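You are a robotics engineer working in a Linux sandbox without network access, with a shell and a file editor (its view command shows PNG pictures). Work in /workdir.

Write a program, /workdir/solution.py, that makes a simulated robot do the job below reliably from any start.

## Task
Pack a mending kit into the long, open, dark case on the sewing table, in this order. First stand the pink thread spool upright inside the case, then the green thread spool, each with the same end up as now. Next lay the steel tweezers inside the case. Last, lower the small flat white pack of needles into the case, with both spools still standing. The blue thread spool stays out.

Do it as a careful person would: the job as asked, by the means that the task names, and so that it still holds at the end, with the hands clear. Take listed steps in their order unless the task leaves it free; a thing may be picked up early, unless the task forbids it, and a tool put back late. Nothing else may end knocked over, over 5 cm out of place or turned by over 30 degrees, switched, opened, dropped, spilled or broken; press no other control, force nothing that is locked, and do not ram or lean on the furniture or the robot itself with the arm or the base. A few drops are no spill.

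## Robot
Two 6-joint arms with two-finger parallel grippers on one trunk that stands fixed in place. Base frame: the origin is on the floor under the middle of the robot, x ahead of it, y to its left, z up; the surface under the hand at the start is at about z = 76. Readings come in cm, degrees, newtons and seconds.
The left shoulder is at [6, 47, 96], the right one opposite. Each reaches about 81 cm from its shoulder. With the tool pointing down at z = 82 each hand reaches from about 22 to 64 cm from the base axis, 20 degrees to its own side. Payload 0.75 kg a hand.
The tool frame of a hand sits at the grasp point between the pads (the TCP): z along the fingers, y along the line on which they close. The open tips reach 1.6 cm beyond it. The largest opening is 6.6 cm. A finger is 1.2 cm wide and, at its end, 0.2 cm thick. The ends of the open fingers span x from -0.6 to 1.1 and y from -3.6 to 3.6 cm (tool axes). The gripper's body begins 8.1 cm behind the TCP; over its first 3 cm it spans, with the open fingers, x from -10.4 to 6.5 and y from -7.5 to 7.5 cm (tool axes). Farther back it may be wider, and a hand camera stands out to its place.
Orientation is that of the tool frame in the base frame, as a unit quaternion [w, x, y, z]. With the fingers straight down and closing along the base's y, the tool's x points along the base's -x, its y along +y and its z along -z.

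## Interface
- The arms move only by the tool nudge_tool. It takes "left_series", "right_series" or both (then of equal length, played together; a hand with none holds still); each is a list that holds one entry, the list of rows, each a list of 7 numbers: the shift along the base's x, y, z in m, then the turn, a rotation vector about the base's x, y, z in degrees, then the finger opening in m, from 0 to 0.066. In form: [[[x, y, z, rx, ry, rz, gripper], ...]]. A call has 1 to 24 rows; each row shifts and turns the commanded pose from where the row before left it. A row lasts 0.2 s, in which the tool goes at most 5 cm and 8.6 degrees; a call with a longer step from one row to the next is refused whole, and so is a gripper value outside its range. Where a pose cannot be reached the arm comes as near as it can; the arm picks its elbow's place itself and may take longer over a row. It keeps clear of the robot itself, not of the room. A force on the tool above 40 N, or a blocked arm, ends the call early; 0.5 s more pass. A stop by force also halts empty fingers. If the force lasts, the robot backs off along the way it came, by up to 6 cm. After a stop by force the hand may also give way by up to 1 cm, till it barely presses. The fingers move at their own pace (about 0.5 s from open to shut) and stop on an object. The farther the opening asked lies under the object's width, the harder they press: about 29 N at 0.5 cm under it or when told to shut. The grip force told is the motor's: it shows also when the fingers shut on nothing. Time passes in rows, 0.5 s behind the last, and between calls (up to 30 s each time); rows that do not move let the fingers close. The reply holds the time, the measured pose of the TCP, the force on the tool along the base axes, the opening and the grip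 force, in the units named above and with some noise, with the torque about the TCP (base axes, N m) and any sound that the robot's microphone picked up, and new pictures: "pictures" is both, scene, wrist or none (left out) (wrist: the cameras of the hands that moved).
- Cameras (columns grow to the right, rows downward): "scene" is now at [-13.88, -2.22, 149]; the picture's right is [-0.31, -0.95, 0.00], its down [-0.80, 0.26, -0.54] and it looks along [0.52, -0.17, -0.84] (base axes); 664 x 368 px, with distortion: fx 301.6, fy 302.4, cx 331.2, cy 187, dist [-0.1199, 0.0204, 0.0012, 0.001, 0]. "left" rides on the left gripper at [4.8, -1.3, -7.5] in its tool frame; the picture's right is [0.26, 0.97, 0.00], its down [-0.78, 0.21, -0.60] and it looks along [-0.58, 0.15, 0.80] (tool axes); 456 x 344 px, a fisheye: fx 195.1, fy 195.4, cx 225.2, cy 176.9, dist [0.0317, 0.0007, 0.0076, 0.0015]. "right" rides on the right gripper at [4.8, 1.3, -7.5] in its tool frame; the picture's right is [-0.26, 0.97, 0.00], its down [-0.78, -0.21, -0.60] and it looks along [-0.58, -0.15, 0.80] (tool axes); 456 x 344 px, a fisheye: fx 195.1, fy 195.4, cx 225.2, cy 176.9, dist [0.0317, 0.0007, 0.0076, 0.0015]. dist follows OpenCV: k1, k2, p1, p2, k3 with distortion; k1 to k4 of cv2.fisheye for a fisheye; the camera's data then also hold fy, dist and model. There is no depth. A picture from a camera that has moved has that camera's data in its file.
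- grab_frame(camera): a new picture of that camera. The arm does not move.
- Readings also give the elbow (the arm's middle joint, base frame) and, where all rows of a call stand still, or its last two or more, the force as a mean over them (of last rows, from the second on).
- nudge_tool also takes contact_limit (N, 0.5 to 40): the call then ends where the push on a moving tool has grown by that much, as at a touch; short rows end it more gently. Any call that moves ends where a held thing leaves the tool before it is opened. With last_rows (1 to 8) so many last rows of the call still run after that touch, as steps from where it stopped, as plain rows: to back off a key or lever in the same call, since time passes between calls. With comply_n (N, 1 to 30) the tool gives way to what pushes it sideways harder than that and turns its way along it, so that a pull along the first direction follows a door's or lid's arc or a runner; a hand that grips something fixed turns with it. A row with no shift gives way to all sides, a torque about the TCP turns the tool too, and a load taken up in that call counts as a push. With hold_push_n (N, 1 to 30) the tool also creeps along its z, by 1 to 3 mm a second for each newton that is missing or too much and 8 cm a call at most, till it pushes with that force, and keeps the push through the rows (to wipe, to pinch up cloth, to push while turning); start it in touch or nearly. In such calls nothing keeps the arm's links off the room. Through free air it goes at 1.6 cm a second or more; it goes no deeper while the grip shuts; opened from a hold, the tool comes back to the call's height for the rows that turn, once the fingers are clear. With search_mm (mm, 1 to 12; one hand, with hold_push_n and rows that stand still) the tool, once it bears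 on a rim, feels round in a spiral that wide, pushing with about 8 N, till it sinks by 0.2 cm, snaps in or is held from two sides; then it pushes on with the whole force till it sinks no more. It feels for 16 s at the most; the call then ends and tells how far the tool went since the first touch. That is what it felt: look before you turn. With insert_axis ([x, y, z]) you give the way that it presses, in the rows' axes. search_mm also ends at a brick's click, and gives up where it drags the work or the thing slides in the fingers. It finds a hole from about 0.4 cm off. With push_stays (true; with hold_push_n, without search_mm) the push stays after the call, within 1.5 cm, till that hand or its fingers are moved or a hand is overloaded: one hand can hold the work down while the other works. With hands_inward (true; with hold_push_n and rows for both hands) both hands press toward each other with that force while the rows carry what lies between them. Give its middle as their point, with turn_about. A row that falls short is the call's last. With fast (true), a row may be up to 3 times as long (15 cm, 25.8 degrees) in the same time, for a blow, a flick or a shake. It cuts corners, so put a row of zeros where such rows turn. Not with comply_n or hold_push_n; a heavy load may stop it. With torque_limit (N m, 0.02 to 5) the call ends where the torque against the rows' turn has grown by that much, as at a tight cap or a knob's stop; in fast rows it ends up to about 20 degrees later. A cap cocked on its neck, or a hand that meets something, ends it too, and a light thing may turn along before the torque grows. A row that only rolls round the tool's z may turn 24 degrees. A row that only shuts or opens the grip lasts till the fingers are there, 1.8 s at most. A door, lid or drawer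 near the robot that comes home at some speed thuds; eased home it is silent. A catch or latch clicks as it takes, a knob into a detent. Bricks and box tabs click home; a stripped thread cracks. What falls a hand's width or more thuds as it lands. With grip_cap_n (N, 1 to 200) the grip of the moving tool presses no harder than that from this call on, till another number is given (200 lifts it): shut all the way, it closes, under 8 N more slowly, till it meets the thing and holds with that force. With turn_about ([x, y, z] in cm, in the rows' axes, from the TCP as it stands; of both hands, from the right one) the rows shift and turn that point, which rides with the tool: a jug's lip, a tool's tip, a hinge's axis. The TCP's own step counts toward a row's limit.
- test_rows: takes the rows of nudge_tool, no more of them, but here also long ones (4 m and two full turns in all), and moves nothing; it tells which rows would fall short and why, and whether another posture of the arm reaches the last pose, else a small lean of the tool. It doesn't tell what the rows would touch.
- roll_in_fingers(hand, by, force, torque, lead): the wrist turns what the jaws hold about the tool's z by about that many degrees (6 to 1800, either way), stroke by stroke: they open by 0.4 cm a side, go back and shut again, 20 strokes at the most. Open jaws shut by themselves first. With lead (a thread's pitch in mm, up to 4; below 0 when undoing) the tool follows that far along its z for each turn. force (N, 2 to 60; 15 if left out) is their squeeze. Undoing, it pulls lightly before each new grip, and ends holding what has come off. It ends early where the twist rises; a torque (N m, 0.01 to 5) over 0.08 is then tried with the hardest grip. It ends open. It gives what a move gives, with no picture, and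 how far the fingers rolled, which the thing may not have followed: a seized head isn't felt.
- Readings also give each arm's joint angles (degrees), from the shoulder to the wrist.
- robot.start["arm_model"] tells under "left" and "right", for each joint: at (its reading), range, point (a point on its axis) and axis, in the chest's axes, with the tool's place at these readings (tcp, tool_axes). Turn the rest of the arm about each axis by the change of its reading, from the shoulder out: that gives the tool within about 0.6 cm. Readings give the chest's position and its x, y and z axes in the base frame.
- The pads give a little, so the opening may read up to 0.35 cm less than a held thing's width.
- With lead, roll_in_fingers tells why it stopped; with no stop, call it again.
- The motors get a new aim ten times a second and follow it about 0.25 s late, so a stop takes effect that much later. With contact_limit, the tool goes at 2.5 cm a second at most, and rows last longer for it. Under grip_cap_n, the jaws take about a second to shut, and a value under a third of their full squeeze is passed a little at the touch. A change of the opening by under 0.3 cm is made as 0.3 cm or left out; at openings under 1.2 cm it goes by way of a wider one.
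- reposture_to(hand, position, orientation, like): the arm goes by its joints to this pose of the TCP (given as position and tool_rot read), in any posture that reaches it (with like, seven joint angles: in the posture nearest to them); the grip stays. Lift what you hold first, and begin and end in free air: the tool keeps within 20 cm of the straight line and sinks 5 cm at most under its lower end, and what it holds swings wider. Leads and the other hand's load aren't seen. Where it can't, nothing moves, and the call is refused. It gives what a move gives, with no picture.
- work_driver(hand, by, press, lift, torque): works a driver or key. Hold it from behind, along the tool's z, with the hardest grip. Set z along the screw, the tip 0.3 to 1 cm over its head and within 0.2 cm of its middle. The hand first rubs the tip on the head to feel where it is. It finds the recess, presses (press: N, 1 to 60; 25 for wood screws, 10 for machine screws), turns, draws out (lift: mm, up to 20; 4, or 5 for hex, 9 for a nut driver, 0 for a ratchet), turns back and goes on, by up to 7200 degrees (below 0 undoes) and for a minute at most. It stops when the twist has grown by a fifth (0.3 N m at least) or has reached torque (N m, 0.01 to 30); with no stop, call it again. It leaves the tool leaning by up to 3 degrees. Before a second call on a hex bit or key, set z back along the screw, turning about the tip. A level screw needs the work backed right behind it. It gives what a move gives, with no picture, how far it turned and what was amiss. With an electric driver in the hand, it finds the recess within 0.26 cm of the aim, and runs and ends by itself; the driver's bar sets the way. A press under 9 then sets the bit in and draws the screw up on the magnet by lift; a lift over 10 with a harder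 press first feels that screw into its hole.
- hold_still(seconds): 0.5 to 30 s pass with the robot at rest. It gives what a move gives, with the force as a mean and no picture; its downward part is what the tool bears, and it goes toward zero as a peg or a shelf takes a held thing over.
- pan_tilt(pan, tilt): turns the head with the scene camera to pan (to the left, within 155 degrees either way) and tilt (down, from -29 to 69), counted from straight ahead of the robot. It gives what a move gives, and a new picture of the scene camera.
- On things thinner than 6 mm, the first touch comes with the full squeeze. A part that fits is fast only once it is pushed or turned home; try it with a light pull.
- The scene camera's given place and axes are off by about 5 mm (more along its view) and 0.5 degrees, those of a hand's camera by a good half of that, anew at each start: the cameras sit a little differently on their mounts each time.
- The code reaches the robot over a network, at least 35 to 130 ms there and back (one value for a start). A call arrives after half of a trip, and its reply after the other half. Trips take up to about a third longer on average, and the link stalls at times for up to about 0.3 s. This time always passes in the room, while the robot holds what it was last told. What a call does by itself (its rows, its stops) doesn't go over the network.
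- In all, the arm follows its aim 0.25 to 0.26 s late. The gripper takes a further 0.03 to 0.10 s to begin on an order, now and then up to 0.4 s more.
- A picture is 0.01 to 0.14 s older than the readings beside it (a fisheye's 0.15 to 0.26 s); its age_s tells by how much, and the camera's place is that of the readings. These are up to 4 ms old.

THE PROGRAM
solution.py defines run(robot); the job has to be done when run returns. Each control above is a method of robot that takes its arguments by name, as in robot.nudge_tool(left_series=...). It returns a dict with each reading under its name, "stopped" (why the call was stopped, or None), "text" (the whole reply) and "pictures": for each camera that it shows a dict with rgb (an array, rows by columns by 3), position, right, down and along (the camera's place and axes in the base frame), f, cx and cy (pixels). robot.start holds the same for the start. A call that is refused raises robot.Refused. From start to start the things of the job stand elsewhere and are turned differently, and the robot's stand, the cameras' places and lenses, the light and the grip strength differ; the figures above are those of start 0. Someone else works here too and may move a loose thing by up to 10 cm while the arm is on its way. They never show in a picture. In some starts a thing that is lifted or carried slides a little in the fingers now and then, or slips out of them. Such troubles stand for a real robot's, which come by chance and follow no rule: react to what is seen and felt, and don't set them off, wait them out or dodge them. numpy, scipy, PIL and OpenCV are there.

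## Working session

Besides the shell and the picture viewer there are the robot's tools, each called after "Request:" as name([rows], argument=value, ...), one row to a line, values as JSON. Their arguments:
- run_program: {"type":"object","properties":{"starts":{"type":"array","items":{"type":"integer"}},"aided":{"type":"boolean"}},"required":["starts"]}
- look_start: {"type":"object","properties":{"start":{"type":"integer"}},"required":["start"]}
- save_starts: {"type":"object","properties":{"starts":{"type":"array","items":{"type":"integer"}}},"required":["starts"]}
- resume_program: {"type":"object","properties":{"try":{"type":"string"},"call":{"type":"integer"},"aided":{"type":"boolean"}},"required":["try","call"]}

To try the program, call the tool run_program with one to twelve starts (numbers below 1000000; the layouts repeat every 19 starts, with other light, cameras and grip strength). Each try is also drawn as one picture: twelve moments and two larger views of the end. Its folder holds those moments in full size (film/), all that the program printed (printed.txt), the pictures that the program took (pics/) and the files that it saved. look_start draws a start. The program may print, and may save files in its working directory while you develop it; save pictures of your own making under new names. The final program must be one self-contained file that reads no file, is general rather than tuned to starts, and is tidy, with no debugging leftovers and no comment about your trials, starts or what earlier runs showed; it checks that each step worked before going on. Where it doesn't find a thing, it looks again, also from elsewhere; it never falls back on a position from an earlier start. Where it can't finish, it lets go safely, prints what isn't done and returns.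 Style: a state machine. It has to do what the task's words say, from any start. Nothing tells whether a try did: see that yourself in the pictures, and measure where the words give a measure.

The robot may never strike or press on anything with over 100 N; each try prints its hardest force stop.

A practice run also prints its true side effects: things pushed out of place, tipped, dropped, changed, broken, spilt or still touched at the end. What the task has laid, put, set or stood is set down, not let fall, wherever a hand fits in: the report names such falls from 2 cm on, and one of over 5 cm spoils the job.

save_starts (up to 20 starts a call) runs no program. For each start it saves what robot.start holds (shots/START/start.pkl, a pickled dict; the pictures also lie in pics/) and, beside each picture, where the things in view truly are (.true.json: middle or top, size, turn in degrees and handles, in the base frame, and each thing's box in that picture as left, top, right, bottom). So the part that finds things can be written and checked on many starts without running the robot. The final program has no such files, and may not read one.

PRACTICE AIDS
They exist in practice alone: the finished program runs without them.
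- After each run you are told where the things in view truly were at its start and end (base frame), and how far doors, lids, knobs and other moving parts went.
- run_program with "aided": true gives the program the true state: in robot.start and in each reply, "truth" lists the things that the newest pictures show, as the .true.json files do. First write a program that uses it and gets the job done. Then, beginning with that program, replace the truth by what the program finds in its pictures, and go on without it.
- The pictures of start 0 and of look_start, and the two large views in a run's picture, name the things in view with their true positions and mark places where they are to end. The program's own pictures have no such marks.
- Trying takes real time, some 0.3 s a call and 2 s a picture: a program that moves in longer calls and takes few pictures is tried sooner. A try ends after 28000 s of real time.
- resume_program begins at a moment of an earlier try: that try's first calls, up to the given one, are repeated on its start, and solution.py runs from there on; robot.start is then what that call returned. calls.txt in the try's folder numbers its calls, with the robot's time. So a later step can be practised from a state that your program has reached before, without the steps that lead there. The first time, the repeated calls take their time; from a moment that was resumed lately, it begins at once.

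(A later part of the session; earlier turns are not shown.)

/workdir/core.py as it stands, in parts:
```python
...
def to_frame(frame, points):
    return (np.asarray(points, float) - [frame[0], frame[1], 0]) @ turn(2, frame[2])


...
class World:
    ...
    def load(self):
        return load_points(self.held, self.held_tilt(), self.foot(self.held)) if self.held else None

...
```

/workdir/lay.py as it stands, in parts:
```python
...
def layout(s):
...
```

```bash
cd /workdir && cat devrun.py lay.py t3.py t1.py two.sh show.py mont.py; ls runs
```

```text
import sys,pickle,time,traceback; sys.path.insert(0,'/workdir')
import numpy as np, core as C, lay
np.set_printoptions(precision=2,suppress=True,linewidth=170,sign=' ')
class Log:
    def __init__(s,robot): s.r=robot; s.start=robot.start; s.Refused=robot.Refused; s.log=[('start',{},robot.start,{})]; s.job=None; s.tag=''
    def __getattr__(s,k):
        def f(**a):
            meta=dict(tag=s.tag,name=s.job and s.job.name)
            try: r=getattr(s.r,k)(**a)
            except s.Refused as e: s.log.append((k,a,str(e),meta)); raise
            s.log.append((k,a,r,meta))
            for w in('sound','thud','click'):
                if w in r['text']: print('   TEXT',[l for l in r['text'].split('\n') if w in l]); break
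            return r
        return f
def traced(job,robot):
    robot.job=job
    for n in 'survey search plan approach descend grasp carry replan lower set_down inspect finish recover give_up'.split():
        if hasattr(job,n):
            def mk(n,f):
                def g():
                    robot.tag=n; t=time.process_time(); o=f(); a=job.arm
                    if n in('plan','replan') and job.name and job.place is not None: print(f'{n} {job.name} {a.hand} pick',job.pick.round(1),'place',job.place.round(1),'%.0fs'%(time.process_time()-t))
                    if n=='grasp': print('  opening',a.opening)
                    return o
                return g
            setattr(job,n,mk(n,getattr(job,n)))
class TruthWorld:
    def __init__(s,arms):
        s.arms=arms; s.base={}; s.p={}; s.held=None; s.robot=arms['left'].robot
        t=[t for t in s.robot.start['truth'] if t['name'].startswith('black')][0]
        s.L=min((lay.layout(k) for k in range(19)),key=lambda L:np.linalg.norm(L['case'][:2]-t['centre'][:2]))
    def sync(s):
        tr=s.robot.log[-1][2].get('truth',[]); sp=[t for t in tr if t['name']=='thread spool']
        from scipy.optimize import linear_sum_assignment as lsa
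        if s.held: s.p[s.held][:2]=s.arm.position[:2]
        own={}
        if sp:
            a,b=lsa(np.array([[np.linalg.norm(s.p[q][:2]-t['centre'][:2])**2 for q in C.SPOOLS] for t in sp])); own={id(sp[i]):C.SPOOLS[j] for i,j in zip(a,b)}
        for t in tr:
            n=t['name']; c=t.get('centre'); k=None
            if n.startswith('black case'): k='case'
            if n=='tweezers': k=n
            if 'pack of' in n: k='pack'
            if n=='thread spool': k=own[id(t)]
            if k and k==s.held: print('  held',k,(np.array(c)-s.arm.position)@s.arm.axes,t.get('tilt'))
            elif k:
                new=np.array([c[0],c[1],t['yaw']+90*(k=='pack')]); d=np.linalg.norm(new[:2]-s.p[k][:2])
                if k=='case': new[2]=s.p[k][2]+C.wrap(new[2]-s.p[k][2],180)
                if d>.15 or t.get('tilt'): print('  truth',s.robot.tag,k,'off by',new[:2]-s.p[k][:2],c[2],t.get('tilt'))
                s.p[k]=new; s.base[k]=C.FLOOR if k!='case' and s.in_case(k) else C.TABLE
    def survey(s,robot,names):
        if not s.p:
            s.p={k:v.copy() for k,v in s.L.items()}; s.base={k:C.TABLE for k in s.p}
        c=np.mean([s.p[k] for k in ('case','machine','green','tweezers')],0)[:2]-[-13,0]
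        robot.pan_tilt(pan=float(np.degrees(np.arctan2(c[1],c[0]))),tilt=float(np.degrees(np.arctan2(70,np.linalg.norm(c))))); s.sync()
    def look(s,arm,pic,names): s.sync()
    def pose(s,n): return s.p[n].copy()
    def spot(s,n): return np.array([*s.p[n][:2],s.base[n],s.p[n][2]])
    def solids(s,without=(),open_case=False):
        o=C.fixed_solids(s.p['machine'],0.3)+[C.thing_solid(n,s.p[n],s.base[n],.12) for n in s.base if n not in ('machine','case',s.held,*without)]
        return o+(C.case_walls(s.p['case']) if open_case else [C.thing_solid('case',s.p['case'],C.TABLE,.1)])
    def take(s,n,arm,tilt): s.held,s.arm,s.tilt=n,arm,tilt
    def release(s,hold): s.p[s.held]=hold[[0,1,3]]; s.base[s.held]=min(hold[2],C.FLOOR); s.held=None
    def lose(s): s.held=None
    def foot(s,n): return C.foot_in_tool(n,s.tilt) if n==s.held else None
    def held_tilt(s): return s.tilt
    def load(s): return C.load_points(s.held,s.tilt) if s.held else None
    def as_read(s,arm,p,R): return p,R
    def in_case(s,n): return np.all(np.abs(C.to_frame(s.p['case'],[*s.p[n][:2],0])[:2])<C.INSIDE)
def run(robot,truth=False):
    robot=Log(robot)
    if truth:
        C.World=TruthWorld
        C.Arm.picture=lambda self:self.send(np.zeros((1,6)),pictures='both' if robot.tag in('approach','carry','inspect') else 'wrist')['pictures'][self.hand]
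    try:
        job=C.Job(robot); traced(job,robot); job.run()
    finally: pickle.dump(robot.log,open('log.pkl','wb')); print(' '*1800)
import pickle,json,glob,numpy as np,core as C
def layout(s):
    s%=19; tr={}
    for f in sorted(glob.glob(f'/workdir/shots/{s}/pics/*.true.json')):
        for t in json.load(open(f))['things']: tr[t['name'],tuple(t.get('centre') or t.get('top'))]=t
    o={}; tr=list(tr.values())
    hw=[t for t in tr if t['name']=='handwheel']
    o['machine']=np.array([*hw[0]['centre'][:2],0.]) if s!=2 else np.array([49.96,74.46,45.])
    sp=[]
    for t in tr:
        n=t['name']; c=t.get('centre')
        if n.startswith('black case'): o['case']=np.array([c[0],c[1],t['yaw']])
        if n=='tweezers': o['tweezers']=np.array([c[0],c[1],t['yaw']])
        if 'pack of' in n: o['pack']=np.array([c[0],c[1],t['yaw']+90])
        if n=='thread spool':
            if abs(t['yaw']+90-o['machine'][2])<.6 and C.to_frame(o['machine'],c)[1]<-45: o['blue']=np.array([c[0],c[1],0.])
            else: sp.append(np.array([c[0],c[1],0.]))
    sp.sort(key=lambda p:-C.to_frame(o['machine'],p)[1]); o['pink'],o['green']=sp
    return o
# replay of a log through World
import sys,pickle,time,types,numpy as np,core as C,lay,cv2
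from scipy.optimize import linear_sum_assignment as lsa
from mont import mont
np.set_printoptions(precision=1,suppress=True,linewidth=170,sign=' ')
ALL=('machine','case','green','blue','pink','pack','tweezers')
QUIET=True
def truth_of(rep,last):
    o={}; sp=[t for t in rep['truth'] if t['name']=='thread spool']; names=[q for q in C.SPOOLS if q in last]
    if sp:
        a,b=lsa(np.array([[np.linalg.norm(last[q][:2]-t['centre'][:2])**2 for q in names] for t in sp]))
        for i,j in zip(a,b): o[names[j]]=sp[i]
    for t in rep['truth']:
        n=t['name']
        if n.startswith('black case'): o['case']=t
        if n=='tweezers': o[n]=t
        if 'pack of' in n: o['pack']=t
    for k,t in o.items(): last[k]=np.array([*t['centre'][:2],t['yaw']+90*(k=='pack')])
    return o
def overlay(W,v,pic,seen,label):
    im=pic['rgb'][:,:,::-1].copy(); im[np.isnan(v.clear[...,0])]//=2
    for n in list(W.known)+['fingers']*bool(v.hand):
        if n=='machine' and v.hand or n==W.held and v.hand!=W.holder.hand: continue
        c,s=W.match(v,n,W.mean[None],None,W.screens(n)); f=W.relative(v,n,W.mean[None]); f=f@W.facing(n,f)
        o=C.finger_outline(v.opening) if n=='fingers' else C.OUTLINES[n]
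        for q,cc in zip(v.project(C.placed(f,o[:,0]))[0],c[0]):
            if not np.isnan(cc): cv2.circle(im,tuple((q*16).round().astype(int).tolist()),20,(0,255,0) if n in seen or n=='fingers' else (0,0,255),-1,cv2.LINE_AA,4)
    cv2.putText(im,label,(5,im.shape[0]-8),0,.5,(0,255,255),1); return im
def replay(a,verbose=True):
    log=pickle.load(open(f'runs/{a}/log.pkl','rb')); rb=types.SimpleNamespace(start=log[0][2]); s=int(a.split('start')[1])
    arms={h:C.Arm(rb,h) for h in C.HANDS}; first={h:C.Arm(rb,h) for h in C.HANDS}; W=C.World(np.random.default_rng(0)); last=lay.layout(s); ims=[]; sc={}; ev=[]
    def dbg(n,*a):
        if isinstance(a[0],str) and a[0]=='MOVED':
            if a[1] is not None: ev.append(f'{n} MOVED {a[1]}')
        elif isinstance(a[0],str): sc[n]='n%.2f'%a[2]
        else: sc[n]='%.0f%% %.2f'%(100*a[0],a[2])+('/%.2f'%a[4] if a[4] else '')
    W.debug=dbg; prep=W.prepare; cur={}
    def prepare(p,arm): cur['v']=prep(p,arm); return cur['v']
    W.prepare=prepare
    def look(i,tag,pic,arm,wanted,rep):
        sc.clear(); ev.clear(); t=time.time(); seen=W.look(pic,arm,wanted)
        if W.held: last[W.held][:2]=W.holder.position[:2]
        T=truth_of(rep,last); o=f'{i:3d} {tag[:4]} {arm.hand[0] if arm else "s"} {time.time()-t:.1f}s'
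        for n in ALL[1:]:
            if n not in sc and n not in seen and n!=W.held: continue
            if QUIET and n not in wanted and n!='case' and n in seen and n in last and np.linalg.norm(W.pose(n)[:2]-last[n][:2]-W.pose('case')[:2]+last['case'][:2])<.6: continue
            o+=f' |{n[:3]} {sc.get(n,"")}'
            if n not in seen: o+=' X'
            if n==W.held and n in T and arm is W.holder:
                f=W.tools(arm.hand,arm.joints,W.mean[None])[0]@W.frames(n,W.pose(n)[None])[0]; c=f@[0,0,C.SIZE[n][2]/2,1]
                o+=' HELD%s d%s t%.0f/%d'%(W.pose(n),c[:3]-T[n]['centre'],np.degrees(np.arccos(f[2,2])),T[n].get('tilt',0))
            elif n in seen and n in last:
                d=W.pose(n)-last[n]; o+=' (%.1f %.1f'%tuple(d[:2])+(' %.0f)'%C.wrap(d[2],360 if n=='tweezers' else 180) if n not in C.SPOOLS else ')')
        print(o,*ev,flush=True); ims.append(overlay(W,cur['v'],pic,seen,f'{i} {tag}'))
    done=False
    for i,(k,args,rep,m) in enumerate(log):
        if not isinstance(rep,dict) or i==0: continue
        for arm in arms.values(): arm.read(rep)
        h=[h for h in C.HANDS if f'{h}_series' in args]
        if k=='pan_tilt':
            look(i,'survey',rep['pictures']['scene'],None,ALL,rep)
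            if not done:
                for hh in C.HANDS: look(0,'start',log[0][2]['pictures'][hh],first[hh],[n for n in ALL if n not in W.known],log[0][2])
                done=True
        elif h and rep.get('pictures'): look(i,m['tag'],rep['pictures'][h[0]],arms[h[0]],[m['name']],rep)
        elif h and 'grip_cap_n' in args and arms[h[0]].opening>0.4: W.take(m['name'],arms[h[0]])
        elif h and W.held and args[h[0]+'_series'][0][-1][-1]>0: W.release()
    print('machine',W.pose('machine')-last['machine'],*[(h,W.mean[C.SLOTS[h,'joints']],W.mean[C.SLOTS[h,'mount']]) for h in C.HANDS])
    pickle.dump(ims,open(f'/tmp/ims_{a}.pkl','wb'))
if __name__=='__main__':
    for a in sys.argv[1:]: print('==',a); replay(a)
# scene-camera detection on the saved start pictures and the survey pictures
import sys,pickle,time,glob,numpy as np,core as C,lay
np.set_printoptions(precision=1,suppress=True,linewidth=170,sign=' ')
ALL=('machine','case','green','blue','pink','pack','tweezers')
def one(tag,s,pic):
    W=C.World(np.random.default_rng(0)); sc={}
    def dbg(n,*a):
        if isinstance(a[0],str) and a[0]=='new': sc[n]=a[2]
    W.debug=dbg; t=time.time(); seen=W.look(pic,None,ALL); L=lay.layout(s); o=f'{tag:12s} {time.time()-t:.0f}s'
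    for n in ALL:
        if n not in sc: continue
        o+=f' |{n[:3]} {sc[n]:.2f}'
        if n in seen and n in L:
            d=W.pose(n)-L[n]; d[2]=C.wrap(d[2],180)*(n not in C.SPOOLS)
            if n=='machine': ref=d[:2]
            o+=' %4.1f %4.1f'%tuple(d[:2]-(ref if n!='machine' else 0))+(' %2.0f'%d[2] if n not in C.SPOOLS else '')
        else: o+=' ---- ----'+'   '*(n not in C.SPOOLS)
    print(o,flush=True)
for a in sys.argv[1:]:
    if '_' in a:
        log=pickle.load(open(f'runs/{a}/log.pkl','rb')); one(a,int(a.split('start')[1]),[l[2]['pictures']['scene'] for l in log if l[0]=='pan_tilt'][0])
    else: one(a,int(a),pickle.load(open(f'shots/{a}/start.pkl','rb'))['pictures']['scene'])
export OMP_NUM_THREADS=1 OPENBLAS_NUM_THREADS=1
cd /workdir; python $1 $2 > /tmp/a.txt 2>&1 & python $1 $3 > /tmp/b.txt 2>&1; wait; cat /tmp/a.txt /tmp/b.txt
import sys,pickle,cv2
from mont import mont
ims=[]
for a in sys.argv[2:]:
    r,ks=a.split(':'); I=pickle.load(open(f'/tmp/ims_{r}.pkl','rb')); ims+=[cv2.resize(I[int(k)],None,fx=1.4,fy=1.4,interpolation=cv2.INTER_CUBIC) for k in ks.split(',')]
mont(ims,int(sys.argv[1]),'v/a.png')
import pickle,sys,cv2,numpy as np
def mont(ims,cols,path):
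    h=max(i.shape[0] for i in ims); w=max(i.shape[1] for i in ims)
    rows=(len(ims)+cols-1)//cols; o=np.zeros((rows*h,cols*w,3),np.uint8)
    for k,i in enumerate(ims): o[k//cols*h:k//cols*h+i.shape[0],k%cols*w:k%cols*w+i.shape[1]]=i
    cv2.imwrite(path,o)
if __name__=='__main__':
    log=pickle.load(open(f'runs/{sys.argv[1]}/log.pkl','rb')); ims=[]
    sel=[int(a) for a in sys.argv[3:]]
    for i,(k,a,r,m) in enumerate(log):
        if isinstance(r,dict) and r.get('pictures') and (i in sel or not sel and i>0):
            for c,p in r['pictures'].items():
                if c=='scene' and not sel: continue
                im=p['rgb'][:,:,::-1].copy(); cv2.putText(im,f"{i} {m.get('tag')} {m.get('name')} {c}",(5,im.shape[0]-8),0,.5,(0,255,255),1); ims.append(im)
    mont(ims,int(sys.argv[2]),'v/a.png')
002_start4
003_start4
004_start17
004_start7
005_start17
006_start1
007_start1
007_start4
008_start0
009_start0
010_start12
010_start17
010_start2
010_start3
010_start9
```

```bash
cd /workdir && cp -r src src_ctx4 && python - <<'E'
import pickle
for s in range(19):
    st=pickle.load(open(f'shots/{s}/start.pkl','rb'))
    print(s,st['head pan, tilt'],st['pictures']['scene']['position'],st['left_position'],st['right_position'])
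import lay,core as C,numpy as np
np.set_printoptions(precision=0,suppress=True,linewidth=200)
for s in range(19):
    L=lay.layout(s); m=L['machine']
    print(s,m,*[(n[:3]+str(np.r_[C.to_frame(m,[*L[n][:2],0])[:2],(L[n][2]-m[2])%180])) for n in ('case','pink','green','tweezers','pack','blue') if n in L])
E
```

```text
0 [-18.1, 57.2] [-13.88  -2.22 149.  ] [32.77, 13.31, 103.17] [32.4, -14.27, 105.77]
1 [5.5, 59.8] [-13.87   0.66 148.67] [28.26, 6.58, 106.36] [31.27, -27.86, 113.02]
2 [35.8, 38.8] [-13.52   5.18 151.59] [17.34, 81.12, 109.6] [39.6, -46.98, 103.69]
3 [-14.4, 51.7] [-13.19  -1.92 149.7 ] [31.93, 15.41, 105.98] [33.38, -11.8, 103.17]
4 [-11.8, 45.5] [-12.53  -1.7  150.58] [33.66, 11.16, 103.18] [32.21, -14.74, 103.17]
5 [8.7, 44.7] [-12.38   1.27 150.71] [32.11, 15.09, 106.54] [27.21, -10.11, 107.47]
6 [-2.8, 56.4] [-13.45  -0.36 149.09] [32.86, 13.22, 103.11] [26.75, -11.16, 108.9]
7 [16.5, 48.0] [-12.92   2.31 150.22] [27.9, 8.0, 106.47] [35.4, -22.25, 103.26]
8 [-1.2, 56.7] [-13.48  -0.15 149.05] [30.05, 18.78, 110.09] [28.01, -7.5, 106.14]
9 [-1.2, 55.9] [-13.39  -0.15 149.15] [38.31, 22.95, 103.24] [32.59, -13.78, 103.21]
10 [7.4, 55.7] [-13.42   0.95 149.18] [33.82, 10.66, 103.16] [28.15, -21.53, 114.21]
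11 [-25.6, 55.5] [-14.06  -3.17 149.2 ] [33.37, 11.85, 103.09] [35.91, -21.48, 103.29]
12 [-2.6, 43.7] [-12.22  -0.39 150.85] [29.08, 20.21, 110.51] [28.49, -5.41, 105.24]
13 [-19.6, 60.3] [-14.29  -2.29 148.61] [31.15, 16.82, 106.62] [27.69, -8.56, 109.63]
14 [-15.5, 55.4] [-13.6   -1.98 149.21] [32.69, 13.78, 105.15] [35.89, -21.44, 103.25]
15 [17.3, 57.4] [-13.88   2.12 148.97] [31.59, 16.11, 109.66] [32.22, -14.63, 106.07]
16 [6.8, 55.4] [-13.39   0.88 149.22] [26.4, 11.94, 108.68] [35.02, -22.92, 108.18]
17 [9.1, 62.5] [-14.24   1.04 148.36] [27.84, 8.22, 105.47] [30.58, -17.91, 112.2]
18 [-18.1, 51.2] [-13.28  -2.42 149.77] [27.47, 9.32, 106.98] [32.34, -14.51, 103.18]
0 [43. 22.  0.] cas[ -7. -21.  11.] pin[-8. -3.  0.] gre[ -2. -48.   0.] twe[-18.  -2.  73.] pac[-20. -37.  97.] blu[  7. -50.   0.]
1 [43. 17.  0.] cas[  6. -26.  90.] pin[-11. -19.   0.] gre[ -3. -48.   0.] twe[-18.  -4. 108.] pac[-17. -46. 125.] blu[  6. -50.   0.]
2 [50. 74. 45.] cas[  7. -26. 103.] pin[  3.  -2. 135.] gre[-16. -42. 135.] twe[-16.  -9. 106.] pac[-12. -26. 120.]
3 [43. 22.  0.] cas[ -4. -21. 175.] pin[-3. -8.  0.] gre[  2. -37.   0.] twe[-18.  -9. 137.] pac[-10. -45.  86.] blu[  7. -50.   0.]
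4 [43. 22.  0.] cas[  6. -28.  87.] pin[-17. -10.   0.] gre[ -7. -41.   0.] twe[-14. -15. 169.] pac[-14. -36.  98.] blu[  8. -50.   0.]
5 [48. 27.  0.] cas[  5. -27.  90.] pin[-0. -4.  0.] gre[ -6. -40.   0.] twe[-15.  -9.   6.] pac[ -5. -22. 141.] blu[  9. -50.   0.]
6 [48. 27.  0.] cas[  0. -30.  88.] pin[ -9. -21.   0.] gre[-19. -48.   0.] twe[-7. -4. 60.] pac[-14. -39. 170.] blu[  8. -50.   0.]
7 [43. 22.  0.] cas[  3. -25.  90.] pin[-16.  -7.   0.] gre[-20. -45.   0.] twe[-20. -17.  83.] pac[-14. -27. 178.] blu[  8. -50.   0.]
8 [48. 27.  0.] cas[  6. -26.  94.] pin[-12. -14.   0.] gre[-18. -38.   0.] twe[ -9.  -2. 101.] pac[-19. -22.  94.] blu[  8. -50.   0.]
9 [48. 27.  0.] cas[  8. -27.  82.] pin[ 7. -4.  0.] gre[ -5. -34.   0.] twe[-17.  -9. 112.] pac[-10. -42.  52.] blu[  9. -50.   0.]
10 [48. 17.  0.] cas[  5. -18.  95.] pin[ -7. -11.   0.] gre[-11. -43.   0.] twe[-18. -16.  60.] pac[-18. -42. 106.]
11 [43. 22.  0.] cas[  8. -28.  94.] pin[ 3. -6.  0.] gre[-13. -47.   0.] twe[-16.  -7. 133.] pac[ -6. -38. 106.] blu[ 12. -52.   0.]
12 [48. 27.  0.] cas[ -3. -21. 173.] pin[-0. -2.  0.] gre[  3. -35.   0.] twe[-16.  -6. 157.] pac[ -6. -40.  12.] blu[  7. -50.   0.]
13 [43. 27.  0.] cas[  4. -23.  91.] pin[-1. -4.  0.] gre[ -8. -45.   0.] twe[ -9.  -5. 122.] pac[-10. -20.  93.] blu[  7. -50.   0.]
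14 [48. 17.  0.] cas[  8. -27. 101.] pin[-7. -8.  0.] gre[ -9. -33.   0.] twe[-13.  -5.  81.] pac[-17. -24. 110.] blu[  5. -50.   0.]
15 [43. 27.  0.] cas[  5. -29.  71.] pin[-11. -19.   0.] gre[-18. -44.   0.] twe[-17. -10. 114.] pac[-12. -26.   7.] blu[  5. -50.   0.]
16 [43. 22.  0.] cas[  8. -25.  90.] pin[ -1. -11.   0.] gre[ -5. -42.   0.] twe[ -9. -12. 124.] pac[-17. -38.  15.] blu[ 12. -48.   0.]
17 [43. 22.  0.] cas[  0. -22.  89.] pin[-14. -20.   0.] gre[-14. -40.   0.] twe[-18.  -7.  39.] pac[-11. -29.   7.] blu[  5. -50.   0.]
18 [53. 22.  0.] cas[ -0. -27. 110.] pin[-6. -3.  0.] gre[-19. -40.   0.] twe[-20.  -3.  74.] pac[-19. -23. 140.] blu[  7. -50.   0.]
```

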